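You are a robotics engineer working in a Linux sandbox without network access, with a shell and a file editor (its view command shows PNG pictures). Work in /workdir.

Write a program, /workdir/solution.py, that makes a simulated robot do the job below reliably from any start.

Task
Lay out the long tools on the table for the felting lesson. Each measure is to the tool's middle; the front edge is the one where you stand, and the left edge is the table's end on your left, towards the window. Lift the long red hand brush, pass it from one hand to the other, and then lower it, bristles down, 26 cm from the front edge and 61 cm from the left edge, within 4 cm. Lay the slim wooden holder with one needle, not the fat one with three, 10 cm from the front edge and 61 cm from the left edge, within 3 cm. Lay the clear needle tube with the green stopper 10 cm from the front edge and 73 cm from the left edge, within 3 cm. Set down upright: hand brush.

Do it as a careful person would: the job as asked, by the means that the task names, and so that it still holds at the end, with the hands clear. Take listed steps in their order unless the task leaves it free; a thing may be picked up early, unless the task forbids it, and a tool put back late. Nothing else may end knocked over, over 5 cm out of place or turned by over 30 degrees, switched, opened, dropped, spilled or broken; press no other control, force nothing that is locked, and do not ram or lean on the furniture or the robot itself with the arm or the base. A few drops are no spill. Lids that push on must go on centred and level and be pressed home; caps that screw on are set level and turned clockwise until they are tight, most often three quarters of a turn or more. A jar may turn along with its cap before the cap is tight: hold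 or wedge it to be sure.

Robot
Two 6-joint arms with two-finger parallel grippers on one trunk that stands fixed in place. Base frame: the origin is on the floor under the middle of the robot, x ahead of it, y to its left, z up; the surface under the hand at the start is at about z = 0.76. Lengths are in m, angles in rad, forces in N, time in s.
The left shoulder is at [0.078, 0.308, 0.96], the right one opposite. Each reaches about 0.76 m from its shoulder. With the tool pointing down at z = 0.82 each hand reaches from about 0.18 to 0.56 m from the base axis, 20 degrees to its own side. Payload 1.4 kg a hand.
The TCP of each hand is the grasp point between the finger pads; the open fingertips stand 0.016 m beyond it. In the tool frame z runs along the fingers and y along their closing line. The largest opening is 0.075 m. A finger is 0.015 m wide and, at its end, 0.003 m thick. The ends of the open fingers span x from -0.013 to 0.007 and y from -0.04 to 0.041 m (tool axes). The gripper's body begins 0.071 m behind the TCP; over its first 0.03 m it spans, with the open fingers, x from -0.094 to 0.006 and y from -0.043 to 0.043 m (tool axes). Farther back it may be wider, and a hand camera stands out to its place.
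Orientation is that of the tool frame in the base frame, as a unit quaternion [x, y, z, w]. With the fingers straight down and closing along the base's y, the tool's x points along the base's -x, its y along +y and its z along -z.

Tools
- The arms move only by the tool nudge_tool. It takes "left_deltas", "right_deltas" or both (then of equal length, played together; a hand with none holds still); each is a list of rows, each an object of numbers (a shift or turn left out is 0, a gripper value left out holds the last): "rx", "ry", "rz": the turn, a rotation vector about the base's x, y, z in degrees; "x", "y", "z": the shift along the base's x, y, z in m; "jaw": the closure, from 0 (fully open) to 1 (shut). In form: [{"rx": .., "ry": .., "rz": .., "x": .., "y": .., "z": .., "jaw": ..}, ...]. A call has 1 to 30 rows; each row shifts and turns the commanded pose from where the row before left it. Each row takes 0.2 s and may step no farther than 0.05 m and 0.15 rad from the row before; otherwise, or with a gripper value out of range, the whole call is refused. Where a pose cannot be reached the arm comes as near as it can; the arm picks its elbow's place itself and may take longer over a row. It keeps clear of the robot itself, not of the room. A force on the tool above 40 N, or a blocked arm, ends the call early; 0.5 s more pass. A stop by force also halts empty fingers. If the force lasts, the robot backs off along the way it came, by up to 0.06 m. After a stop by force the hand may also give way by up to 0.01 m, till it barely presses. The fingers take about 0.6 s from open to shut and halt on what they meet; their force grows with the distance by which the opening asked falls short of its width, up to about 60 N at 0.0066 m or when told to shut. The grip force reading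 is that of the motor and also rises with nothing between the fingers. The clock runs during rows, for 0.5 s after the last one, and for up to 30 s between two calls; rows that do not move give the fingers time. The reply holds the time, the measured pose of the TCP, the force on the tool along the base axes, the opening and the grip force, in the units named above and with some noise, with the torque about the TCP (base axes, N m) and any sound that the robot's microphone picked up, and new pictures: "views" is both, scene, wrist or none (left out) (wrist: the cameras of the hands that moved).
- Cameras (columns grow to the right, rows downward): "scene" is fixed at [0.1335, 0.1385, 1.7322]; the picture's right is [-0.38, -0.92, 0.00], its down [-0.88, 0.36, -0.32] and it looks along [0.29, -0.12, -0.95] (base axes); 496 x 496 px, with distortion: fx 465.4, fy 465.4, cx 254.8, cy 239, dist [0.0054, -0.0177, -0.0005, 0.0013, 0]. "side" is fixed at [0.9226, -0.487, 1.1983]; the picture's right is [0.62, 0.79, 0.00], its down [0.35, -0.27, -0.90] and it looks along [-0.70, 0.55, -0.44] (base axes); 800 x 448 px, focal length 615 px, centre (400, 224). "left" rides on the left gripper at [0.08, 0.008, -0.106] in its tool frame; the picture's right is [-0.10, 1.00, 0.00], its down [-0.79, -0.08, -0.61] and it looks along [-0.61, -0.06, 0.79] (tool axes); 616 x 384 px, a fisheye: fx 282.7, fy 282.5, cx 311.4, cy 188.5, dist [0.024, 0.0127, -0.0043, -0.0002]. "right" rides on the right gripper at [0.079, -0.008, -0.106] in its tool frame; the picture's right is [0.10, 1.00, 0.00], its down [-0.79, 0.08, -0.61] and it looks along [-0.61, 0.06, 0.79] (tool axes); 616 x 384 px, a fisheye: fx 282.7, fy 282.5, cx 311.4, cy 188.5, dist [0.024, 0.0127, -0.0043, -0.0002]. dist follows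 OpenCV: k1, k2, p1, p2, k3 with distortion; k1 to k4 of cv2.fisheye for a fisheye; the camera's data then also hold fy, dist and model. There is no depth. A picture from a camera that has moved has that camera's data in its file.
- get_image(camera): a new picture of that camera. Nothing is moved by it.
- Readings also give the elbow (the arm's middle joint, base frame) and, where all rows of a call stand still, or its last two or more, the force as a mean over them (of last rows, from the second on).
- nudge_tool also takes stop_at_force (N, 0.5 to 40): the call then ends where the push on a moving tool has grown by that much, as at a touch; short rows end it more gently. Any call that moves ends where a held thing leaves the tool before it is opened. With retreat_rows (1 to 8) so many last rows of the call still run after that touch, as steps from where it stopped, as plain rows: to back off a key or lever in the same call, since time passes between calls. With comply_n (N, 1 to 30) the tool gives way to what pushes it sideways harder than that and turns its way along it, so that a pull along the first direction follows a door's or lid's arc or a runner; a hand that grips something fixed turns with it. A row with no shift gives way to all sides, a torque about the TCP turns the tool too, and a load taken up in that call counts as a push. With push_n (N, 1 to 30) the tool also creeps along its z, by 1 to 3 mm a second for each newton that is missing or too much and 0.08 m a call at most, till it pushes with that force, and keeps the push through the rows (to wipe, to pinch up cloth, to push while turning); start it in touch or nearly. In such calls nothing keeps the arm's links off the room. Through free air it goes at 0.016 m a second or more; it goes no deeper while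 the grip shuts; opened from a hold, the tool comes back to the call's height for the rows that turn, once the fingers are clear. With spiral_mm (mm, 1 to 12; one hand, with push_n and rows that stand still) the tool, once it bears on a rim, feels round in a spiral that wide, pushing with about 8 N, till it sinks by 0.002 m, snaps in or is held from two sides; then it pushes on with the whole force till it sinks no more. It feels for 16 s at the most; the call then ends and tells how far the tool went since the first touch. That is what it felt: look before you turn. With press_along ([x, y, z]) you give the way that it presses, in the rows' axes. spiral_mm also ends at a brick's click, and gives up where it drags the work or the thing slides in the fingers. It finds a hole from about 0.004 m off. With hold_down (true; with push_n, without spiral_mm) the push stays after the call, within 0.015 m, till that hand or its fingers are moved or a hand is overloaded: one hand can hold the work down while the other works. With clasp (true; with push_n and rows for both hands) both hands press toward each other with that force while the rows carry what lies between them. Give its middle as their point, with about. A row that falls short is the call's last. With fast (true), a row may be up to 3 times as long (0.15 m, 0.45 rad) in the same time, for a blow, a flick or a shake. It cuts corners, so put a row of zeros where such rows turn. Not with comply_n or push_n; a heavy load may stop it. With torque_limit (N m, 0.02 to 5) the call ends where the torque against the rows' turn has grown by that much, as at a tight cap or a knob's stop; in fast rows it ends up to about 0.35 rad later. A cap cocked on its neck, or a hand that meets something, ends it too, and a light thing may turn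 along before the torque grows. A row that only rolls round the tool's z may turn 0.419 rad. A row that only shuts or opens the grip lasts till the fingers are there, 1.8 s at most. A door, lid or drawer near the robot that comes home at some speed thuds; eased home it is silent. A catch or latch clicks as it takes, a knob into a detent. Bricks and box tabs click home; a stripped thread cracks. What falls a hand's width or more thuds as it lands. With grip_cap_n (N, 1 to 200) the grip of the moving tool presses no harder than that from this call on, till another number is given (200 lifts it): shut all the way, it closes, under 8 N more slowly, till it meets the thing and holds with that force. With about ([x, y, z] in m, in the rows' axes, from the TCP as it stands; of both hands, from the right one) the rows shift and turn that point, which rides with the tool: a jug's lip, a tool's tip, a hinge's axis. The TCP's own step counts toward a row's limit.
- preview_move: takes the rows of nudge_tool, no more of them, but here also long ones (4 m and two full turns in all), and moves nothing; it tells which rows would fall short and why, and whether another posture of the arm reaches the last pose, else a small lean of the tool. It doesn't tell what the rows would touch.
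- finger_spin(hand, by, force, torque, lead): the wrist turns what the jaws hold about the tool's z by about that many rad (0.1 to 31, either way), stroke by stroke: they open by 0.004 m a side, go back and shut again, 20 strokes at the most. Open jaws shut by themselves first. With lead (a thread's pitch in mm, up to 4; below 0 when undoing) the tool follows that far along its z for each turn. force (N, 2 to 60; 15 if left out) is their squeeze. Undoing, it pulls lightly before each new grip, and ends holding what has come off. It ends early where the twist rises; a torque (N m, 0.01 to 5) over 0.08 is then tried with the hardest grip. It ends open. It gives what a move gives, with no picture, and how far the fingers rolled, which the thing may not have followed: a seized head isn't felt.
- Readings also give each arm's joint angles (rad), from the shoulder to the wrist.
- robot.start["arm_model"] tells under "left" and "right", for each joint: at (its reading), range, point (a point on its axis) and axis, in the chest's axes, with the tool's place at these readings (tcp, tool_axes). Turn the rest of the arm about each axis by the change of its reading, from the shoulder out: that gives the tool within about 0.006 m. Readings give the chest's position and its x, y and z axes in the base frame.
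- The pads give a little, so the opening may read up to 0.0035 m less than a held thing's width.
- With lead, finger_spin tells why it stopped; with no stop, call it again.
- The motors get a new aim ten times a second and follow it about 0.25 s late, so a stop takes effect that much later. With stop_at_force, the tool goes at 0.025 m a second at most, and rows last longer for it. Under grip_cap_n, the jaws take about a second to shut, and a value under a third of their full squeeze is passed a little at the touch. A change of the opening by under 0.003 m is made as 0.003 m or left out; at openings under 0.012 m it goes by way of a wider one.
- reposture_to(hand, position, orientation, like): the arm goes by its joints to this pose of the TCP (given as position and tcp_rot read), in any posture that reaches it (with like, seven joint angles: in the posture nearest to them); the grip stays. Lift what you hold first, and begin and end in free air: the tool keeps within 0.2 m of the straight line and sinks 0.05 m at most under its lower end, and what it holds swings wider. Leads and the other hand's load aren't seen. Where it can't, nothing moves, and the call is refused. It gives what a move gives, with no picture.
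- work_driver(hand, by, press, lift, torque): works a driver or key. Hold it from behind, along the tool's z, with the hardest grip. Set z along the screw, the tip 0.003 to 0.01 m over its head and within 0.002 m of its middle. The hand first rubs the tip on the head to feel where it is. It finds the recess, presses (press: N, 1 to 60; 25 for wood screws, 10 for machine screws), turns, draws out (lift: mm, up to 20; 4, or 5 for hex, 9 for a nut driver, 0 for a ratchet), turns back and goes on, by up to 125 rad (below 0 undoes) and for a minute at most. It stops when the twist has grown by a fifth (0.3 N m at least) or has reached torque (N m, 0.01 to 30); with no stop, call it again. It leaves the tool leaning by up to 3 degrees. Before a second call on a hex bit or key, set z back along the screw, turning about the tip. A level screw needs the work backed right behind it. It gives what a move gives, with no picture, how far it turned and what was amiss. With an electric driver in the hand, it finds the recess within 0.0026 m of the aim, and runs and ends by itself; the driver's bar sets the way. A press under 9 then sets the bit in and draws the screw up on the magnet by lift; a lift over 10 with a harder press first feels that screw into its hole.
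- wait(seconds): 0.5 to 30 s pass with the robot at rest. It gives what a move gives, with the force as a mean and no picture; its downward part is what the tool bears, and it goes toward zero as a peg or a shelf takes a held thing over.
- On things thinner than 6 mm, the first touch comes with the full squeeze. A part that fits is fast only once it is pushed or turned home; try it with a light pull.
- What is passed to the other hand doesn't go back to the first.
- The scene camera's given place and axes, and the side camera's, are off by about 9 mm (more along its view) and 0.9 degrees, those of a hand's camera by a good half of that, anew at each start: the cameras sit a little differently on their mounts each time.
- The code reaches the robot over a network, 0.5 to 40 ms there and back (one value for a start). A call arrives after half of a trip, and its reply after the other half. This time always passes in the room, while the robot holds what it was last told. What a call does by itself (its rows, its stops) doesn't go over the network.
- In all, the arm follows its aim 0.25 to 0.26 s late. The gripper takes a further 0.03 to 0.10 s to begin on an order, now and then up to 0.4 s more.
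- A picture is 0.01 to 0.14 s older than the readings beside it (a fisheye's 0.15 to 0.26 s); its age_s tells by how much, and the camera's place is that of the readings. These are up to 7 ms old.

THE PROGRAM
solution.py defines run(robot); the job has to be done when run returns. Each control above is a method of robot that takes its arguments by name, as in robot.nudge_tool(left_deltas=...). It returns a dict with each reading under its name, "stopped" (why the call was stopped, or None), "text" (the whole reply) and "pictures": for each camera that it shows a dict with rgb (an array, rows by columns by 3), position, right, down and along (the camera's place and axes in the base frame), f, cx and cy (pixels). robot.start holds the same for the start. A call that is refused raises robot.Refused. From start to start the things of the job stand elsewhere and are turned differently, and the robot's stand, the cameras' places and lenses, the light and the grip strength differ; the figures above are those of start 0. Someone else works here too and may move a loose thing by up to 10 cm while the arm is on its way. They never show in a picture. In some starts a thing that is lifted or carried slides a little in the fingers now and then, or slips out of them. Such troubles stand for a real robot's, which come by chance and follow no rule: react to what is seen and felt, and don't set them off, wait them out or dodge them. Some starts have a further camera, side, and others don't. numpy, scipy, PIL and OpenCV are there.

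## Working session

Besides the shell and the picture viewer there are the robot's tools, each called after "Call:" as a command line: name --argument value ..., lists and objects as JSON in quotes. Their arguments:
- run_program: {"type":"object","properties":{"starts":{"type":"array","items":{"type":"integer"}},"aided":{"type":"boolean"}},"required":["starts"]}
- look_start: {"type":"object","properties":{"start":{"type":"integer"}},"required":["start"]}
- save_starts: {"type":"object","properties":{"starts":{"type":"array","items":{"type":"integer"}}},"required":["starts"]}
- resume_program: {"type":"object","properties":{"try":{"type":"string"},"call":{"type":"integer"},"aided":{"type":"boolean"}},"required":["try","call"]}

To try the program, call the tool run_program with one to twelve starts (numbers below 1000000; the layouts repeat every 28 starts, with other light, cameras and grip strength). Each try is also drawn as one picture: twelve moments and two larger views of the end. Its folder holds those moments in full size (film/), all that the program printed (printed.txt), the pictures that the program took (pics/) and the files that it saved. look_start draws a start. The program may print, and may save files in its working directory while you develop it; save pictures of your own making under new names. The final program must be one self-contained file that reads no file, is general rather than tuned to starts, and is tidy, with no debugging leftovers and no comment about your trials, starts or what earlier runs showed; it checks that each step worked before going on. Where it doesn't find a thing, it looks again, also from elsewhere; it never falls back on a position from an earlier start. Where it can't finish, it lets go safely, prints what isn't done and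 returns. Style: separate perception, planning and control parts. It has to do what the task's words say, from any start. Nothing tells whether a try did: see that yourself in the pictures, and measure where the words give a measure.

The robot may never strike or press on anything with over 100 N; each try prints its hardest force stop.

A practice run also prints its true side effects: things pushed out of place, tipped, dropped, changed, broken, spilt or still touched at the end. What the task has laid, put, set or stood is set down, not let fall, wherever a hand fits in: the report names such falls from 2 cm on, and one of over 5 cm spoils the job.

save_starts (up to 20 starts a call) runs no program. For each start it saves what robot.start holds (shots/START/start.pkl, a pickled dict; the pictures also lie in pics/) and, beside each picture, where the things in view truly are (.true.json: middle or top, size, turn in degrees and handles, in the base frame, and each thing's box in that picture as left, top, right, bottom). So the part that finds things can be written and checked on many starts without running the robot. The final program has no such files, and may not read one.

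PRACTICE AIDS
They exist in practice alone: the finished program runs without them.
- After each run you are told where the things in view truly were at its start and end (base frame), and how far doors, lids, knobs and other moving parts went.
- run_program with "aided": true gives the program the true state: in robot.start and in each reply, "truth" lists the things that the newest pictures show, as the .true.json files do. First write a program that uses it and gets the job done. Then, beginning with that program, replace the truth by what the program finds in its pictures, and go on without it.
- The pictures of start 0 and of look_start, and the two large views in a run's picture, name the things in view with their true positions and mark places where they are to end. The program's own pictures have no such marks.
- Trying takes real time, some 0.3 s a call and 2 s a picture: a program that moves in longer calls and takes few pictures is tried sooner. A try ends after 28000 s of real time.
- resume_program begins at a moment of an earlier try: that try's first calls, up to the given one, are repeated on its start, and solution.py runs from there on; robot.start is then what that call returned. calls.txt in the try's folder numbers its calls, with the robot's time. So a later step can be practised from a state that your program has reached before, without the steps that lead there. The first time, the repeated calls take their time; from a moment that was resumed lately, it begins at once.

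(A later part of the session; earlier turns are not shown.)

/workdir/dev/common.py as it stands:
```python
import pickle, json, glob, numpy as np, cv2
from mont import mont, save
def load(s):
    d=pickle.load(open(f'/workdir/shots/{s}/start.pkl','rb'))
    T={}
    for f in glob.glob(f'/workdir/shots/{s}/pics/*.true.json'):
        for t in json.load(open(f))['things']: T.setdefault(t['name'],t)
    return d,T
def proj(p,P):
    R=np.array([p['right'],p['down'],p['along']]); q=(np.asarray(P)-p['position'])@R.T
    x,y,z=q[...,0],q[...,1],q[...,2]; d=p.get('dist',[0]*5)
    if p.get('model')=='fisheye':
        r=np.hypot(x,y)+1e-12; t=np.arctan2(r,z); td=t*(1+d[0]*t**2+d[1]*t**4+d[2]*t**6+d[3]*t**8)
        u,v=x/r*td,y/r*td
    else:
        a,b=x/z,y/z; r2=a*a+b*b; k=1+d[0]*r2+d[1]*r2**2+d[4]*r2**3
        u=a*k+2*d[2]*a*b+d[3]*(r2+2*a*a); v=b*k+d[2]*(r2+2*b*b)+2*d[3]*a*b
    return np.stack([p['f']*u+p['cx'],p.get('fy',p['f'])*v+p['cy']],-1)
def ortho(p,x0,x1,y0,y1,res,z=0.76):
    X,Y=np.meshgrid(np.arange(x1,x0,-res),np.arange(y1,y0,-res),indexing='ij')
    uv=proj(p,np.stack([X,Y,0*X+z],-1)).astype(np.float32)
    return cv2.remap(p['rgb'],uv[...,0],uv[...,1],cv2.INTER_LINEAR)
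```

```bash
cd /workdir/dev; cat src/k_plan.py src/m_ctrl.py src/p_kin.py
```

```text
# ======================================================================================
# Planning
# ======================================================================================

STAND_OFFS = (0.09, 0.045)  # how far back from a grip the hand stops to look
TRANSIT_Z = TABLE_Z + 0.15
HIGH_LIFT, LOW_LIFT = 0.10, 0.04
TRUNK_FRONT = 0.15
IMPOSSIBLE = 1000.0

# Pairs of poses (left, right) from which the hands overlook the table. They rest at the first.
STANDS = (
    (tool_pose((0.27, 0.46, 1.0), 0.0, 2.0), tool_pose((0.27, -0.40, 1.0), 0.0, 2.0)),
    (tool_pose((0.39, 0.54, 1.0), 0.0, 10.0), tool_pose((0.41, -0.22, 1.0), 0.0, 10.0)),
    (tool_pose((0.36, 0.22, 1.02), 0.0, 12.0), tool_pose((0.28, -0.06, 1.0), 0.0, 5.0)),
    (tool_pose((0.36, 0.42, 0.98), 45.0, 12.0), tool_pose((0.36, -0.34, 0.98), 60.0, 12.0)),
    (tool_pose((0.36, 0.16, 0.98), -60.0, 12.0), tool_pose((0.36, -0.20, 0.98), -45.0, 12.0)),
)


def lattice(low, high, step=0.015):
    """Points that fill a box."""
    axes = [np.linspace(a, b, int((b - a) / step) + 2) for a, b in zip(low, high)]
    return np.stack(np.meshgrid(*axes), -1).reshape(-1, 3)


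# The gripper's body and its camera, in the tool frame.
HAND_BODY = np.vstack([lattice((-0.094, -0.045, -0.10), (0.006, 0.045, -0.071), 0.025),
                       lattice((0.02, -0.025, -0.13), (0.10, 0.025, -0.09), 0.025)])


def opening_for(tool, grip):
    """How wide the fingers are opened to come down on a grip, and to leave it."""
    thickness = 2 * tool.radius
    if tool is BRUSH:
        thickness = 0.019 if grip[0, 3] < 0.0 else np.abs(grip[1:3, 1]) @ (0.035, 0.058)
    return min(thickness + 0.027, FULLY_OPEN)


def hand_parts(opening):
    """Points on the gripper's body, followed by points on its open fingers."""
    finger = lattice((-0.008, -0.002, -0.02), (0.007, 0.002, 0.016))
    return np.vstack([HAND_BODY, finger - (0.0, opening / 2, 0.0), finger + (0.0, opening / 2, 0.0)])


def backed(hand, distance):
    return hand @ pose((0.0, 0.0, -distance))


def within_reach(arm, goal):
    """A pose in the air, drawn towards the shoulder as far as the arm needs."""
    inward = -pose(yaw=arm.bearing(goal))[:3, 0]
    choices = [shifted(goal, pull * inward) for pull in np.arange(0.0, 0.15, 0.005)]
    return choices[np.argmax(arm.kinematics.room(list(map(arm.reading_for, choices))) > 0.06)]


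def raised(arm, hand, height):
    """A hand's pose brought up to a height, if it is lower."""
    return within_reach(arm, shifted(hand, max(height - hand[2, 3], 0.0) * UP))


def transit(arm, goal):
    """A route for an empty hand that stays above everything on the table."""
    distance, angle = gap(arm.pose(), goal)
    if distance < 0.08 and angle < 20.0:
        return [goal]
    return [raised(arm, end, TRANSIT_Z) for end in (arm.pose(), goal) if end[2, 3] < TRANSIT_Z - 0.02] + [goal]


class Options:
    """Poses to choose from, each with the cost of choosing it."""

    def __init__(self, pairs):
        self.poses, self.costs = map(np.array, zip(*pairs))

    def __add__(self, other):
        return Options([*zip(self.poses, self.costs), *zip(other.poses, other.costs)])


def brush_grips(points, headings, leans, roll=0.0):
    """Grips at points of the brush, the first of them best, from above or from a roll around it."""
    return Options((pose(point, roll=roll) @ tool_pose((0.0, 0.0, 0.0), heading, lean),
                    abs(lean - 20.0) / 10.0 + 100.0 * abs(point[0] - points[0][0]))
                   for point, heading, lean in itertools.product(points, headings, leans))


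def end_grips(leans):
    """The grips on the standing brush's head and those on its handle, each facing the other end."""
    return brush_grips([(0.075, 0.0, 0.053)], [180.0], leans), brush_grips([(-0.055, 0.0, 0.064)], [0.0], leans)


def grips_on(tool, place):
    """The ways in which one hand can take a tool, as poses of the hand in the tool's frame."""
    if tool is not BRUSH:
        return Options(
            (tool_pose((slide, 0.0, 0.016 * np.cos(lean) + 0.007 * np.sin(lean) - tool.radius),
                       heading, np.degrees(lean)), 3.0 * lean + 100.0 * abs(slide + 0.003))
            for lean, heading, slide in itertools.product(np.radians([10, 17, 24, 31, 38]), (0.0, 180.0),
                                                          (-0.003, -0.022, 0.016)))
    if is_upright(place):
        head, handle = end_grips((10, 20, 28, 36))
        return head + handle
    headings, leans, side = (0.0, 180.0), (10, 22, 34), np.sign(place[2, 1])
    if place[2, 2] < -0.7:
        return brush_grips([(x, 0.0, 0.02) for x in (0.045, 0.005, 0.11)], headings, leans, 180.0)
    handle = [(x, 0.003 * side, 0.061) for x in (-0.04, -0.075)]
    across = [(x, 0.005 * side, 0.029) for x in (0.045, 0.005, 0.11)]
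    return brush_grips(handle + across, headings, leans, -90.0 * side)


@dataclass
class Handover:
    giver: "Arm"
    giver_grip: np.ndarray
    meeting: np.ndarray
    taker: "Arm"
    taker_grip: np.ndarray


class Planner:
    """Chooses hands, grips and places: within the arms' reach, and clear of the other tools."""

    def __init__(self, corner, places):
        self.corner, self.places = corner, places

    def on_table(self, from_front, from_left, heading=0.0, height=0.0):
        return self.corner @ pose((from_front, -from_left, height), heading)

    def miss(self, tool):
        """How far a tool is from its spot, as a share of what is allowed."""
        off = self.places[tool][:2, 3] - self.on_table(*tool.spot)[:2, 3]
        return np.linalg.norm(off) / tool.tolerance

    def rests_at_spot(self, tool):
        """The brush is best laid along the front edge; the thin tools side by side, pointing away."""
        front, left = tool.spot
        headings = np.arange(-180.0, 180.0, 10.0)
        skews = {BRUSH: 1.5 * (np.abs(headings) - 90.0), HOLDER: headings,
                 TUBE: 90.0 - np.abs(np.abs(headings) - 90.0)}[tool]
        height = 0.0 if tool is BRUSH else tool.radius
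        return Options((self.on_table(front - short, left, heading, height),
                        min((skew / 30.0) ** 2, 5.0 + abs(skew) / 30.0) + 400.0 * short)
                       for (heading, skew), short in itertools.product(zip(headings, skews), (0.0, 0.01)))

    def interim_rests(self, arm):
        """Where the brush can wait for a new grip, its handle towards the arm if that can be.

        It is best stood up, if need be with a little lean; else it is laid or tipped on its side.
        """
        rests = []
        for roll, cost in ((0, 40.0), (8, 50.0), (-8, 50.0), (90, 200.0), (-90, 200.0), (120, 300.0), (-120, 300.0)):
            rolled = pose(roll=roll) @ pose(-BRUSH_PIVOT)
            height = -apply(rolled, BRUSH_HEAD_CORNERS)[:, 2].min()
            for front, left, heading in itertools.product((0.14, 0.19), (0.46, 0.56, 0.66), range(0, 360, 30)):
                rest = self.on_table(front, left, heading, height) @ rolled
                stretch = np.linalg.norm((apply(rest, (-0.05, 0.0, 0.06)) - arm.kinematics.shoulder)[:2])
                rests.append((rest, cost + 200.0 * max(stretch - 0.45, 0.0)))
        return Options(rests)

    def clearance(self, tool, points):
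        """The least distance of each set of points from the tools other than this one."""
        distances = [other.distance(place, points).min(-1)
                     for other, place in self.places.items() if other is not tool]
        return np.min(distances + [np.ones(points.shape[:-2])], axis=0)

    def holding_costs(self, arm, tool, places, grips):
        """The cost of holding a tool at each place (rows) with each grip (columns)."""
        hands = places.poses[:, None] @ grips.poses[None]
        parts = np.array([hand_parts(opening_for(tool, grip)) for grip in grips.poses])
        points = parts @ hands[..., :3, :3].swapaxes(-1, -2) + hands[..., None, :3, 3]
        heights = points[..., 2] - TABLE_Z
        usable = ((heights[..., :len(HAND_BODY)].min(-1) > 0.018) & (heights.min(-1) > -0.004)
                  & (points[..., 0].min(-1) > TRUNK_FRONT)
                  & (hands[..., 2, 2] < -0.05))
        readings = np.reshape([arm.reading_for(hand) for hand in hands[usable]], (-1, 4, 4))
        room = np.full(usable.shape, -1.0)
        if usable.any():
            room[usable] = np.minimum(arm.kinematics.room(readings),
                                      arm.kinematics.room(backed(readings, STAND_OFFS[-1])))
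        bulk = np.array([apply(place, lattice(*tool.box)) for place in places.poses])
        clearance = np.minimum(self.clearance(tool, points), self.clearance(tool, bulk)[:, None])
        return (np.where(room > 0.0, 10.0 * np.maximum(1.0 - room / 0.2, 0.0) ** 2, IMPOSSIBLE)
                + 20.0 * np.maximum(1.0 - clearance / 0.02, 0.0) ** 2 + 80.0 * (clearance < 0.002)
                + 15.0 * np.maximum(-arm.side * hands[..., 1, 3] - 0.08, 0.0)
                + 5.0 * np.maximum(hands[..., 0, 0], 0.0) + 3.0 * hands[..., 2, 1] ** 2 + places.costs[:, None])

    def moving_costs(self, arm, tool, starts, grips, ends):
        """The cost of taking a tool from each start (rows) to its best end, with each grip (columns)."""
        return (self.holding_costs(arm, tool, starts, grips) + grips.costs
                + self.holding_costs(arm, tool, ends, grips).min(0))

    def rests_for(self, arm, tool, passed):
        """Where a hand may put a tool: the brush may go to its spot only once it was passed."""
        if tool is not BRUSH:
            return self.rests_at_spot(tool)
        return self.interim_rests(arm) + self.rests_at_spot(tool) if passed else self.interim_rests(arm)

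    def plan_move(self, arms, tool, passed):
        """The hand and the grip with which to move a tool."""
        here, grips = Options([(self.places[tool], 0.0)]), grips_on(tool, self.places[tool])
        costs = np.array([self.moving_costs(arm, tool, here, grips, self.rests_for(arm, tool, passed))[0]
                          for arm in arms])
        arm, grip = np.unravel_index(np.argmin(costs), costs.shape)
        if costs.min() >= IMPOSSIBLE:
            raise Failure(f"the {tool.name} is out of reach")
        return arms[arm], grips.poses[grip]

    def plan_rest(self, arm, passed):
        """The rest that is best for what a hand holds, with the grip as it is now."""
        rests = self.rests_for(arm, arm.load, passed)
        costs = self.holding_costs(arm, arm.load, rests, Options([(arm.grip, 0.0)]))[:, 0]
        if costs.min() >= IMPOSSIBLE:
            raise Setback(f"the {arm.load.name} cannot be set down with this grip")
        return rests.poses[np.argmin(costs)]

    def plan_handover(self, pairs):
        """The best way to take the standing brush to its spot by way of a giver and a taker."""
        here, rests = Options([(self.places[BRUSH], 0.0)]), self.rests_at_spot(BRUSH)
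        ends = end_grips((22, 29, 36))
        best, least = None, IMPOSSIBLE
        for (giver, taker), end in itertools.product(pairs, (0, 1)):
            given, taken = ends[end], ends[1 - end]
            along = giver.side * (90.0, -90.0)[end]
            meetings = Options(
                (self.on_table(front, left, along + skew, HIGH_LIFT), 40.0 * (0.18 - front) + abs(skew) / 15.0)
                for front, left, skew in itertools.product((0.18, 0.14, 0.10), (0.56, 0.61, 0.66), (0, -15, 15)))
            giving = self.moving_costs(giver, BRUSH, meetings, given, here)
            taking = self.moving_costs(taker, BRUSH, meetings, taken, rests)
            costs = giving.min(1) + taking.min(1) - meetings.costs
            row = np.argmin(costs)
            if costs[row] < least:
                best, least = Handover(giver, given.poses[giving[row].argmin()], meetings.poses[row],
                                       taker, taken.poses[taking[row].argmin()]), costs[row]
        return best

    def plan_lift(self, arm, rest):
        """How high a tool is carried to a rest: low, unless it is the brush or has to cross one."""
        if arm.load is BRUSH:
            return HIGH_LIFT
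        parts = np.vstack([HAND_BODY, apply(inverse(arm.grip), lattice(*arm.load.box))])
        hands = arm.kinematics.path(*(shifted(hand, LOW_LIFT * UP) for hand in (arm.pose(), rest @ arm.grip)))
        swept = np.array([apply(hand, parts) for hand in hands])
        return LOW_LIFT if self.clearance(arm.load, swept).min() > 0.015 else HIGH_LIFT

# ======================================================================================
# Control
# ======================================================================================

FULLY_OPEN = 0.075
ROW_KEYS = ("x", "y", "z", "rx", "ry", "rz")
STRAIGHTEST_ELBOW = 0.5  # a straighter arm sags and shakes


class Kinematics:
    """One arm's joints, solved for many tool poses at a time."""

    def __init__(self, start, hand):
        model = start["arm_model"][hand]
        chest = pose(start["chest position"])
        chest[:3, :3] = np.array(start["chest axes"]).T
        self.used = np.flatnonzero(np.linalg.norm(model["axis"], axis=1) > 0.5)
        self.home = np.array(model["at"])[self.used]
        self.limits = np.array(model["range"])[self.used]
        self.points = apply(chest, np.array(model["point"])[self.used])
        axes = np.array(model["axis"])[self.used] @ chest[:3, :3].T
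        self.axes = axes / np.linalg.norm(axes, axis=1, keepdims=True)
        tool = pose(model["tcp"])
        tool[:3, :3] = Rotation.from_matrix(np.array(model["tool_axes"]).T).as_matrix()
        self.tool = chest @ tool
        self.shoulder = self.points[0]

    def forward(self, angles):
        """The tool poses, and the joints' points and axes, for rows of joint angles."""
        frames = np.tile(np.eye(4), (len(angles), 1, 1))
        points, axes = [], []
        for point, axis, turn in zip(self.points, self.axes, (angles - self.home).T):
            points.append(frames[:, :3, :3] @ point + frames[:, :3, 3])
            axes.append(frames[:, :3, :3] @ axis)
            joint = np.tile(np.eye(4), (len(angles), 1, 1))
            joint[:, :3, :3] = Rotation.from_rotvec(np.outer(turn, axis)).as_matrix()
            joint[:, :3, 3] = point - joint[:, :3, :3] @ point
            frames = frames @ joint
        return frames @ self.tool, np.stack(points, 1), np.stack(axes, 1)

    def solve(self, targets):
        """Joint angles for the poses, and their least room to a joint's end (below 0: no reach)."""
        targets = np.reshape(targets, (-1, 4, 4))
        angles = np.tile(self.home, (len(targets), 1))
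        for _ in range(25):
            tools, points, axes = self.forward(angles)
            turns = targets[:, :3, :3] @ tools[:, :3, :3].transpose(0, 2, 1)
            misses = np.hstack([targets[:, :3, 3] - tools[:, :3, 3],
                                0.2 * Rotation.from_matrix(turns).as_rotvec()])
            rates = np.concatenate([np.cross(axes, tools[:, None, :3, 3] - points), 0.2 * axes], 2)
            normal = rates @ rates.transpose(0, 2, 1) + 1e-4 * np.eye(6)
            steps = np.linalg.solve(normal, rates @ misses[:, :, None])[:, :, 0]
            angles += np.clip(steps, -0.4, 0.4)
            angles[:, :-1] = np.clip(angles[:, :-1], *self.limits[:-1].T)
        angles[:, -1] = np.radians(wrapped(np.degrees(angles[:, -1])))
        room = np.minimum(angles - self.limits[:, 0], self.limits[:, 1] - angles)
        room[:, 2] = np.minimum(room[:, 2], 0.4 * (angles[:, 2] - STRAIGHTEST_ELBOW))
        miss = np.linalg.norm(misses, axis=1)
        return angles, np.where(miss < 0.001, room.min(1), -1.0 - miss)

    def room(self, targets):
        return self.solve(targets)[1]

    def path(self, start, end, pace=1.0):
        """Poses, one for each row, on an eased line between the joint angles of two poses."""
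        first, last = self.solve([start, end])[0]

        def poses_at(shares):
            return self.forward(first + np.outer(shares, last - first))[0]

        steps = [gap(*pair) for pair in itertools.pairwise(poses_at(np.linspace(0.0, 1.0, 9)))]
        rows = 8.0 * np.max(np.divide(steps, (0.028, 5.0))) / pace
        phases = np.linspace(0.0, np.pi, int(rows + np.sqrt(rows)) + 2)[1:]
        return list(poses_at((1.0 - np.cos(phases)) / 2))
```

```bash
cd /workdir/dev; cat src/q_rig.py src/s_job.py
```

```text
class Arm:
    """What one arm was told, what it reads, how far that is from the truth, and what it holds."""

    def __init__(self, start, hand):
        self.hand = hand
        self.side = 1.0 if hand == "left" else -1.0
        self.kinematics = Kinematics(start, hand)
        self.read = self.command = self.reading_in(start)
        self.width = start[f"{hand}_width"]
        self.bias = np.zeros((2, 3))  # the readings' error, in axes that swing with the arm
        self.load = None
        self.grip = None  # the hand's pose in the frame of its load

    def reading_in(self, reply):
        read = pose(reply[f"{self.hand}_position"])
        read[:3, :3] = Rotation.from_quat(reply[f"{self.hand}_tcp_rot"]).as_matrix()
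        return read

    def note(self, reply):
        self.read, self.width = self.reading_in(reply), reply[f"{self.hand}_width"]

    def bearing(self, frame):
        return heading_of(frame[:3, 3] - self.kinematics.shoulder)

    def error(self, frame=None):
        swing = pose(yaw=self.bearing(self.read if frame is None else frame))[:3, :3]
        return (self.bias @ swing.T).ravel()

    def calibrate(self, view):
        if view.registered:
            self.bias = view.error.reshape(2, 3) @ pose(yaw=self.bearing(view.read_tool))[:3, :3]

    def pose(self):
        return disturbed(self.read, self.error())

    def reading_for(self, goal):
        return disturbed(goal, -self.error(goal))

    def load_pose(self):
        return self.pose() @ inverse(self.grip)


class Rig:
    """Moves the arms and fingers, and checks after each call that it went as meant."""

    def __init__(self, robot):
        self.robot = robot
        self.arms = [Arm(robot.start, hand) for hand in HANDS]

    def other(self, arm):
        return self.arms[1 - self.arms.index(arm)]

    def send(self, rows, **options):
        moving = any(row.get(key) for row in itertools.chain(*rows.values()) for key in ROW_KEYS)
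        try:
            reply = self.robot.nudge_tool(**{f"{arm.hand}_deltas": rows[arm] for arm in rows}, **options)
        except self.robot.Refused as refusal:
            for arm in rows:
                arm.command = arm.read
            raise Setback(f"a move was refused: {refusal}") from refusal
        cut_short = reply["stopped"] or (moving and "out of reach" in reply["text"] and "out of reach")
        for arm in self.arms:
            arm.note(reply)
            if cut_short and arm in rows:
                arm.command = arm.read
        for arm in self.arms:
            if arm.load is not None and not arm.load.widths[0] < arm.width < arm.load.widths[1]:
                tool, arm.load = arm.load, None
                if self.other(arm).load is None:
                    raise Setback(f"the {tool.name} is not in the {arm.hand} hand")
        if cut_short:
            raise Setback(f"a move was cut short: {cut_short}")
        return reply

    def play(self, paths):
        """Leads each arm's command through its poses, one a row."""
        for first in range(0, max(map(len, paths.values())), 30):
            count = min(30, max(map(len, paths.values())) - first)
            rows = {arm: [] for arm in paths}
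            for (arm, path), index in itertools.product(paths.items(), range(first, first + count)):
                step = path[min(index, len(path) - 1)]
                change, arm.command = difference(arm.command, step), step
                values = np.concatenate([change[:3], np.degrees(change[3:])])
                rows[arm].append(dict(zip(ROW_KEYS, values.tolist())))
            self.send(rows)

    def move(self, routes):
        """Moves arms, at the same time, through lists of true poses."""
        paths = {}
        for arm, route in routes.items():
            stops = [arm.command, *map(arm.reading_for, route)]
            paths[arm] = [step for start, end in itertools.pairwise(stops)
                          for step in arm.kinematics.path(start, end, 0.7 if arm.load else 1.0)]
        self.play(paths)

    def roam(self, goals):
        """Takes empty hands to poses in free air, where a hand rests close to its command."""
        self.move({arm: transit(arm, goal) for arm, goal in goals.items()})
        for arm in goals:
            distance, angle = gap(arm.command, arm.read)
            if distance > 0.012 or angle > 2.5:
                arm.command = arm.read

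    def correct(self, arm, change):
        """Adds a change to the command, so that the lag of the soft joints is kept."""
        self.play({arm: arm.kinematics.path(arm.command, disturbed(arm.command, change), 0.5)})

    def settle(self, arm, goal):
        """Brings a hand to a nearby pose by its readings."""
        for _ in range(5):
            distance, angle = gap(arm.pose(), goal)
            if distance < 0.002 and angle < 0.8:
                return
            self.correct(arm, difference(arm.pose(), goal))
        distance, angle = gap(arm.pose(), goal)
        if distance > 0.012 or angle > 6.0:
            raise Setback(f"the {arm.hand} hand does not get where it should")

    def lower(self, arm, goal, patience):
        """Sinks to a pose, or till it is held up; returns the height that is left.

        Close to the pose, so many steps without way count as a touch. Higher up it takes more
        of them, since the joints' friction stalls the hand too.
        """
        self.settle(arm, shifted(goal, 0.02 * UP))
        self.correct(arm, difference(arm.pose(), shifted(goal, 0.007 * UP)))
        stalls = 0
        while (height := arm.pose()[2, 3] - goal[2, 3]) > 0.0007:
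            if stalls >= (patience if height < 0.004 else 5):
                break
            change = 0.4 * difference(arm.pose(), goal)
            change[2] = -np.clip(height, 0.002, 0.003)
            self.correct(arm, change)
            stalls = stalls + 1 if height - (arm.pose()[2, 3] - goal[2, 3]) < 0.0007 else 0
        if stalls or arm.load is not None:
            self.relax(arm, goal)
        return arm.pose()[2, 3] - goal[2, 3]

    def relax(self, arm, goal):
        """Leaves the load to the table, so that the arm does not spring when it lets go."""
        slack = arm.reading_for(goal)
        slack[:3, 3] = arm.read[:3, 3]
        self.play({arm: arm.kinematics.path(arm.command, slack, 0.2)})

    def release(self, arm, width):
        """Opens a little at first, so that the fingers steady the load while it settles."""
        self.open(arm, arm.width + 0.005)
        self.open(arm, width)

    def open(self, arm, width=FULLY_OPEN):
        arm.load = None
        self.send({arm: [{"jaw": 1.0 - width / FULLY_OPEN}]})
        if arm.width < width - 0.006:
            self.send({arm: [{"x": 0.0}] * 4})
        if arm.width < width - 0.006:
            raise Setback(f"the {arm.hand} hand does not open")

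    def shut(self, arm, tool, grip):
        arm.load, arm.grip = tool, grip
        self.send({arm: [{"jaw": 1.0}, {"x": 0.0}, {"x": 0.0}]}, grip_cap_n=tool.squeeze)
        if arm.load is None:
            raise Setback(f"the {arm.hand} hand missed the {tool.name}")

    def pictures_from(self, arms):
        return self.send({arm: [{"x": 0.0}] * 2 for arm in arms}, views="wrist")["pictures"]

    def scene_picture(self):
        return self.robot.get_image(camera="scene")["pictures"]["scene"]

# ======================================================================================
# The job
# ======================================================================================

ATTEMPTS = 9
AIMED_MISS, ACCEPTED_MISS = 0.35, 0.7  # shares of a tool's tolerance


class Job:
    """The steps of the task, each followed by a check and begun again if it went wrong."""

    def __init__(self, robot):
        self.rig = Rig(robot)
        self.eyes = Eyes(self.rig)
        self.planner = None
        self.giver = None  # the hand that first lifted the brush
        self.taker = None  # the hand that it was passed to; no other takes it after that
        self.undone = list(TOOLS)

    def do(self):
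        self.survey()
        for _ in range(3):
            for tool in list(self.undone):
                self.see_to(tool)
                self.undone.remove(tool)
            self.inspect()
            if not self.undone:
                return
        raise Failure("the tools do not stay in their places")

    def survey(self):
        """Maps the table, measures its edges and finds the tools."""
        for count, stand in enumerate(STANDS, 1):
            self.take_stand(stand)
            self.eyes.collect()
            if count >= 3 and self.eyes.make_map():
                break
        else:
            raise Failure("the table's edges are not to be seen")
        self.planner = Planner(self.eyes.corner, self.eyes.places)
        self.locate(TOOLS)

    def inspect(self):
        """Looks at all tools with the hands clear, and notes those that are not in place."""
        self.take_stand(STANDS[0])
        self.locate(TOOLS)
        self.undone = [tool for tool in TOOLS if not self.is_laid(tool, ACCEPTED_MISS)]

    def is_laid(self, tool, miss):
        ready = tool is not BRUSH or (self.taker is not None and is_upright(self.eyes.places[BRUSH]))
        return ready and self.planner.miss(tool) < miss

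    def see_to(self, tool):
        """Moves a tool till it is seen to be in its place."""
        moves = 0
        for attempt in range(ATTEMPTS):
            try:
                if attempt > 0:
                    self.locate([tool])
                if self.is_laid(tool, AIMED_MISS if moves < 2 else ACCEPTED_MISS):
                    return
                self.move_brush() if tool is BRUSH else self.move(tool, self.rig.arms)
                moves += 1
            except Setback as setback:
                print(f"Trying again: {setback}.")
                self.let_go()
                if any(arm.load for arm in self.rig.arms):
                    break
        raise Failure(f"the {tool.name} could not be laid")

    def locate(self, tools):
        """Looks for tools from where the hands are, and then from one stand after another."""
        for stand in (None, *STANDS):
            if stand is not None:
                self.take_stand(stand)
            views = self.eyes.look(self.rig.arms, scene=True)
            tools = [tool for tool in tools if not self.eyes.find(tool, views)]
            if not tools:
                return
        raise Failure(f"the {tools[0].name} is not to be seen")

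    def move_brush(self):
        """Lifts, passes and lowers the brush; after a mishap, first stands it up within reach."""
        if self.taker is not None:
            return self.move(BRUSH, [self.taker])
        givers = self.rig.arms if self.giver is None else [self.giver]
        pairs = [(giver, self.rig.other(giver)) for giver in givers]
        plan = self.planner.plan_handover(pairs) if is_upright(self.eyes.places[BRUSH]) else None
        if plan is None:
            return self.move(BRUSH, givers)
        self.pick_up(plan.giver, BRUSH, plan.giver_grip)
        self.hand_over(plan)
        self.set_down(plan.taker)

    def move(self, tool, arms):
        arm, grip = self.planner.plan_move(arms, tool, self.taker is not None)
        self.pick_up(arm, tool, grip)
        self.set_down(arm)

    def pick_up(self, arm, tool, grip):
        """Comes down on a tool in stages, looking at each, and shuts the fingers on it."""
        self.park(self.rig.other(arm))
        for stand_off in STAND_OFFS:
            self.aim(arm, tool, grip, stand_off)
        place = self.eyes.places[tool]
        self.rig.open(arm, opening_for(tool, grip))
        if self.rig.lower(arm, place @ grip, patience=2) > 0.008:
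            raise Setback(f"the fingers do not get down beside the {tool.name}")
        taken = grip.copy()
        off = (inverse(place) @ arm.pose())[:3, 3] - grip[:3, 3]
        taken[:3, 3] += off - (off @ grip[:3, 1]) * grip[:3, 1]
        self.rig.shut(arm, tool, taken)
        if tool is BRUSH and self.giver is None:
            self.giver = arm

    def aim(self, arm, tool, grip, stand_off):
        """Brings a hand in line with a grip, by what its own camera shows."""
        for _ in range(3):
            before = self.eyes.places[tool]
            self.rig.move({arm: transit(arm, within_reach(arm, backed(before @ grip, stand_off)))})
            if not self.eyes.find(tool, self.eyes.look([arm])):
                del self.eyes.places[tool]
                raise Setback(f"the {tool.name} is not where it was seen")
            distance, angle = gap(before, self.eyes.places[tool])
            if distance > 0.03 or angle > 20.0:
                raise Setback(f"the {tool.name} has moved")
            if distance < 0.012 and angle < 6.0:
                return

    def hand_over(self, plan):
        """Lifts the brush to where the hands meet, and opens the first once the second holds it."""
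        giver, taker = plan.giver, plan.taker
        meeting = plan.meeting @ giver.grip
        self.rig.move({giver: [raised(giver, giver.pose(), meeting[2, 3]), meeting]})
        for stand_off in STAND_OFFS:
            goal = backed(giver.load_pose() @ plan.taker_grip, stand_off)
            self.rig.move({taker: [within_reach(taker, goal)]})
            self.check_grip(giver, self.rig.arms)
        self.rig.settle(taker, giver.load_pose() @ plan.taker_grip)
        try:
            self.rig.shut(taker, BRUSH, plan.taker_grip)
        finally:
            if taker.load is not None:
                self.taker, giver.load = taker, None
        self.rig.open(giver)
        self.back_off(giver)
        self.check_grip(taker, self.rig.arms)
        self.park(giver)

    def check_grip(self, arm, lookers):
        """Measures anew how the brush sits in a hand."""
        grip = self.eyes.grip_on_brush(arm, self.eyes.look(lookers, scene=True))
        if grip is not None:
            arm.grip = grip

    def set_down(self, arm):
        """Carries what a hand holds to its rest, lowers it onto the table and lets go of it."""
        tool = arm.load
        rest = self.planner.plan_rest(arm, self.taker is not None)
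        goal = rest @ arm.grip
        height = goal[2, 3] + self.planner.plan_lift(arm, rest)
        above = raised(arm, goal, goal[2, 3] + (0.055 if tool is BRUSH else LOW_LIFT))
        self.rig.move({arm: [raised(arm, arm.pose(), height), raised(arm, goal, height), above]})
        if tool is BRUSH:
            self.check_grip(arm, self.rig.arms)
            self.rig.lower(arm, shifted(rest @ arm.grip, -0.003 * UP), patience=2)
        else:
            self.eyes.look([arm])
            self.rig.lower(arm, shifted(goal, 0.0015 * UP), patience=1)
        self.eyes.places[tool] = rest
        self.leave(arm)

    def set_down_here(self, arm):
        """Lowers what a hand holds straight down, as it is, and lets go of it."""
        tool = arm.load
        points = [*apply(arm.load_pose(), lattice(*tool.box)), *apply(arm.pose(), hand_parts(arm.width))]
        self.rig.lower(arm, shifted(arm.pose(), (TABLE_Z - np.min(points, 0)[2]) * UP), patience=2)
        self.eyes.places[tool] = arm.load_pose()
        self.leave(arm)

    def leave(self, arm):
        self.rig.release(arm, opening_for(arm.load, arm.grip))
        self.back_off(arm)
        self.rig.open(arm)

    def back_off(self, arm):
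        near, far = (backed(arm.pose(), distance) for distance in sorted(STAND_OFFS))
        self.rig.move({arm: [near, within_reach(arm, far)]})

    def take_stand(self, stand):
        self.rig.roam(dict(zip(self.rig.arms, stand)))

    def park(self, arm):
        goal = STANDS[0][self.rig.arms.index(arm)]
        if gap(arm.pose(), goal)[0] > 0.03:
            self.rig.roam({arm: goal})

    def let_go(self):
        """Takes the empty hands away; sets down what is still held, and takes that hand away too."""
        for arm in sorted(self.rig.arms, key=lambda arm: arm.load is not None):
            for set_down in (self.set_down, self.set_down, self.set_down_here, self.set_down_here):
                try:
                    if arm.load is not None:
                        set_down(arm)
                    if arm.pose()[2, 3] < TRANSIT_Z + 0.04:
                        self.rig.open(arm, min(arm.width + 0.01, FULLY_OPEN))
                        self.back_off(arm)
                    self.rig.open(arm)
                    self.park(arm)
                    break
                except Setback as setback:
                    print(f"While clearing the {arm.hand} hand: {setback}.")


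def run(robot):
    job = Job(robot)
    try:
        job.do()
        print("Done: all three tools were seen in their places.")
    except Failure as failure:
        print(f"Stopping: {failure}. Not done: {', '.join(tool.name for tool in job.undone)}.")
        job.let_go()
```

```bash
cd /workdir/dev; cat wrap.py faults.py lib.py story.py brief.py; ls ../runs | tail -30
```

```text
# ---- development wrapper ----
import pickle, time, traceback, sys
np.set_printoptions(precision=3,suppress=True,linewidth=200)
def _fmt(e): return f"{np.round(e[:3]*1000,1)} {np.round(np.degrees(e[3:]),1)}"
def _show(P):
    h,b,p=Rotation.from_matrix(P[:3,:3]).as_euler('ZXY',degrees=True); return f"{np.round(P[:3,3],3)} h{h:.0f} l{wrapped(180-p):.0f} b{b:.0f}"
def _obj(P):
    h,p,r=Rotation.from_matrix(P[:3,:3]).as_euler('ZYX',degrees=True); return f"{np.round(P[:3,3],3)} y{h:.1f} p{p:.1f} r{r:.1f}"
_S=dict(n=0,t=0,truth={},log=[],job=None,F=np.eye(4))
_out=open('dev.txt','w')
def _p(*a): print(f"[{_S['n']:3d} {_S['t']:6.1f}]",*a,file=_out,flush=True)
_NAMES={BRUSH:'hand brush',HOLDER:'slim wooden needle holder',TUBE:'spare needle tube'}
class _Robot:
    def __init__(s,r): s.r=r; s.start=r.start; s.Refused=r.Refused; s.note(r.start)
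    def resume(s):
        if 'arm_model' in s.start: return
        d=pickle.load(open(f"/workdir/shots/{OPTS['start']}/start.pkl",'rb'))
        rep=s.r.nudge_tool(left_deltas=[{'jaw':0.0}],right_deltas=[{'jaw':0.0}])
        s.start={**d,**rep}
    def note(s,rep):
        for t in rep.get('truth') or []: _S['truth'][t['name']]=dict(t,n=_S['n'])
        _S['t']=rep.get('time',_S['t'])
    def __getattr__(s,name):
        def f(**kw):
            rep=getattr(s.r,name)(**kw); _S['n']+=1; s.note(rep)
            if rep.get('stopped'): _p('STOPPED',rep['stopped'])
            extra=[l for l in rep.get('text','').split('\n') if not l.startswith(('left_','right_','time','chest','left joints','right joints')) and name=='nudge_tool']
            extra=[l for l in extra if not rep.get('pictures') or 'heard' in l]
            if extra: _p('TEXT',extra)
            _S['log'].append((name,kw,{k:v for k,v in rep.items() if k!='pictures'}))
            return rep
        return f
def _truth(tool):
    t=_S['truth'].get(_NAMES[tool])
    if not t: return ''
    return f" TRUE({t['n']}) {np.round(apply(_S['F'],t['centre']),3)} y{t.get('yaw')} t{t.get('tilt')} z{t.get('foot_top_z')}"
def _wrap(cls,name,before=None,after=None):
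    old=getattr(cls,name)
    def new(self,*a,**k):
        if before: before(self,*a,**k)
        r=old(self,*a,**k)
        if after: after(r,self,*a,**k)
        return r
    setattr(cls,name,new)
def _map(r,eyes):
    _p('map',r,None if eyes.corner is None else _obj(eyes.corner),[np.round(m*1000,1) for m in eyes.mounts.values()],_fmt(eyes.scene.error))
    t=_S['truth'].get('craft table')
    if t and r:
        true=pose((t['top'][0]-0.49,t['top'][1]+0.76,0.76)); _S['F']=eyes.corner@inverse(true); _p('  corner error',_fmt(difference(true,eyes.corner)))
    pickle.dump(dict(total=eyes.table.total,weight=eyes.table.weight,on_table=eyes.table.on_table,corner=eyes.corner),open('map.pkl','wb'))
_wrap(Eyes,'make_map',after=_map)
def _look(views,eyes,arms,scene=False):
    for a,v in zip(arms,views): _p('  look',a.hand,_show(a.pose()),'err',_fmt(v.error),getattr(v,'support',None),'' if v.registered else 'UNREGISTERED')
    pickle.dump(dict(places={t.name:p for t,p in eyes.places.items()},truth=dict(_S['truth']),F=_S['F'],views=[dict({k:x for k,x in vars(v).items() if k not in('colours','rgb')},rgb=v.rgb.astype(np.uint8)) for v in views]),open(f"look{_S['n']:03d}.pkl",'wb'))
_wrap(Eyes,'look',after=_look)
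_wrap(Eyes,'find',after=lambda r,e,tool,views:_p('  find',tool.name,_obj(e.places[tool]) if r else 'NONE',_truth(tool)))
def _grip(r,e,arm,views):
    _p('  expected',_obj(arm.load_pose()),'grip',_show(arm.grip))
    if r is None: _p('  grip NONE',_truth(BRUSH))
    else: B=arm.pose()@inverse(r); _p('  measured',_obj(B),'grip',_show(r),'mid',np.round(apply(B,(0,0,0.039)),3),_truth(BRUSH))
_wrap(Eyes,'grip_on_brush',after=_grip)
_wrap(Rig,'settle',after=lambda r,g,arm,goal:_p('  settled',arm.hand,_show(goal),_fmt(difference(goal,arm.pose())),'lag',_fmt(difference(arm.command,arm.read))))
_wrap(Rig,'lower',after=lambda r,g,arm,goal,**k:_p('  lowered',arm.hand,_show(goal),_fmt(difference(goal,arm.pose())),'lag',_fmt(difference(arm.command,arm.read)),_S['log'][-1][2][arm.hand+'_wrist_force']))
_wrap(Rig,'shut',after=lambda r,g,arm,tool,grip:_p('  shut',arm.hand,arm.width,_S['log'][-1][2][arm.hand+'_finger_force'],_show(grip)))
def _moved(r,g,routes):
    for a,route in routes.items():
        d,ang=gap(route[-1],a.pose()); _p('  moved',a.hand,_show(route[-1]),f'{d*1000:.0f}mm {ang:.1f}deg w{a.width}','SHORT' if d>0.015 or ang>3 else '')
_wrap(Rig,'move',after=_moved)
for _n in ('see_to','inspect','pick_up','hand_over','set_down','let_go'):
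    _wrap(Job,_n,before=lambda j,*a,_n=_n:_p(_n.upper(),*[getattr(x,'name',getattr(x,'hand','')) for x in a]))
def _sb(self,*a): Exception.__init__(self,*a); _p('RAISE',type(self).__name__,*a)
Failure.__init__=_sb
def _init(r,j,robot):
    _S['job']=j
    if 'taker' in OPTS: j.taker=j.rig.arms[HANDS.index(OPTS['taker'])]; j.giver=j.rig.other(j.taker)
    if 'only' in OPTS: j.undone=[TOOLS[int(OPTS['only'])]]; j.inspect=lambda:None
_wrap(Job,'__init__',after=_init)
_wrap(Planner,'plan_rest',after=lambda r,p,arm,rests:_p('  rest',_obj(r),'hand',_show(r@arm.grip)))
#FAULTS
_run=run
def run(robot):
    t=time.time()
    r=_Robot(robot); r.resume()
    try: _run(r)
    except Exception: _p(traceback.format_exc()); print(traceback.format_exc())
    pickle.dump(_S['log'],open('log.pkl','wb')); print('calls',_S['n'],'sim',_S['t'],'real',round(time.time()-t))
import hashlib
def _install(robot):
    seed=int(hashlib.md5(repr(robot.start['left_position']).encode()).hexdigest(),16)%2**31
    rng=np.random.default_rng(seed+int(OPTS.get('seed',0)))
    kinds=OPTS['fault'].split(',')
    _S['fault']=dict(kind=kinds[rng.integers(len(kinds))],share=rng.uniform(0.15,0.95),done=False); _p('FAULT planned',_S['fault'])
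if 'fault' in OPTS:
    _wrap(Job,'__init__',before=lambda j,robot:_install(robot))
    _oldsend=Rig.send
    def _send(self,rows,**o):
        f=_S['fault']; job=_S['job']
        for arm,r in rows.items():
            if f['done'] or arm.load is None or len(r)<8 or job.rig.other(arm).load is not None: continue
            kind={HOLDER:'holder',TUBE:'tube',BRUSH:'taker' if job.taker is not None else 'giver'}[arm.load]
            if kind==f['kind']:
                f['done']=True; k=max(int(f['share']*len(r))-2,1); w=arm.width
                r=[dict(x) for x in r[:k+2]]; r[k]['jaw']=max(0.0,1-(w+0.025)/0.075)
                _p('FAULT drop',kind,'row',k)
                rep=self.robot.nudge_tool(**{arm.hand+'_deltas':r})
                _p('FAULT at',rep[arm.hand+'_position'])
                if kind in('holder','tube') or True:
                    self.robot.nudge_tool(**{arm.hand+'_deltas':[{'x':0.0}]*3})
                    rep=self.robot.nudge_tool(**{arm.hand+'_deltas':[{'jaw':1.0}]})
                for a in self.arms: a.note(rep)
                arm.command=arm.read
                return _oldsend(self,{arm:[{'x':0.0}]})
        return _oldsend(self,rows,**o)
    Rig.send=_send
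import glob, time
from common import *
for f in sorted(glob.glob('/workdir/dev/src/*.py')): exec(compile(open(f).read(),f,'exec'))
np.set_printoptions(precision=3,suppress=True,linewidth=200)
def rd(r,h):
    P=pose(r[h+'_position']); P[:3,:3]=Rotation.from_quat(r[h+'_tcp_rot']).as_matrix(); return P
def mkview(r,c): return View(r['pictures'][c], rd(r,c) if c in HANDS else None)
def fmt(e): return f"{np.round(e[:3]*1000,1)} {np.round(np.degrees(e[3:]),1)}"
def top(im): return np.ascontiguousarray(im[::-1,::-1])
def show(P):
    h,b,p=Rotation.from_matrix(P[:3,:3]).as_euler('ZXY',degrees=True); return f"{np.round(P[:3,3],3)} h{h:.0f} l{wrapped(180-p):.0f} b{b:.0f}"
def showobj(P):
    h,p,r=Rotation.from_matrix(P[:3,:3]).as_euler('ZYX',degrees=True); return f"{np.round(P[:3,3],3)} y{h:.1f} p{p:.1f} r{r:.1f}"
def loadlook(run,n):
    D=pickle.load(open(f'/workdir/runs/{run}/look{n:03d}.pkl','rb')); V=[]
    for d in D['views']:
        v=View.__new__(View); v.__dict__.update(d); v.rgb=v.rgb.astype(np.float32); v.colours=Colours(v); V.append(v)
    M=TableMap(); m=pickle.load(open(f'/workdir/runs/{run}/map.pkl','rb')); M.total,M.weight,M.on_table=m['total'],m['weight'],m['on_table']; M.corner=m['corner']
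    return D,V,M
import sys,glob,re,os
for d in sorted(glob.glob(f'/workdir/runs/{sys.argv[1]}*')):
    print('==',os.path.basename(d)); on=False; n=0
    for l in open(d+'/dev.txt'):
        on|='FAULT drop' in l or len(sys.argv)>3
        if on and re.search(r'RAISE|STOPPED|TEXT|UNREG|NONE|Trace|Error|FAULT|find hand|PICK|HAND_|rest |shut|measured|lowered',l):
            l=re.sub(r'\s+',' ',l); l=re.sub(r' z\[.*','',l); l=re.sub(r' lag.*','',l); print('  ',l[:170]); n+=1
            if n>int(sys.argv[2]): break
import sys,glob,re,os
for d in sorted(glob.glob(f'/workdir/runs/{sys.argv[1]}*')):
    print('==',os.path.basename(d),open(d+'/printed.txt').read().strip().split('\n')[-1])
    for l in open(d+'/dev.txt'):
        if re.search(r'RAISE|STOPPED|TEXT|UNREG|NONE|corner error|SHORT|Trace|Error|FAULT'+('|'+sys.argv[2] if len(sys.argv)>2 else ''),l): print('  ',l.rstrip()[:230])
013_start6
013_start7
013_start8
013_start9
014_start100
014_start101
014_start102
014_start103
014_start104
014_start105
014_start106
014_start107
015_start12345
015_start2081
015_start3474
015_start40404
015_start5119
015_start7760
015_start77777
015_start91827
016_start15
017_start0
017_start1
017_start2
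017_start3
017_start4
017_start5
017_start6
017_start7
018_start0
```

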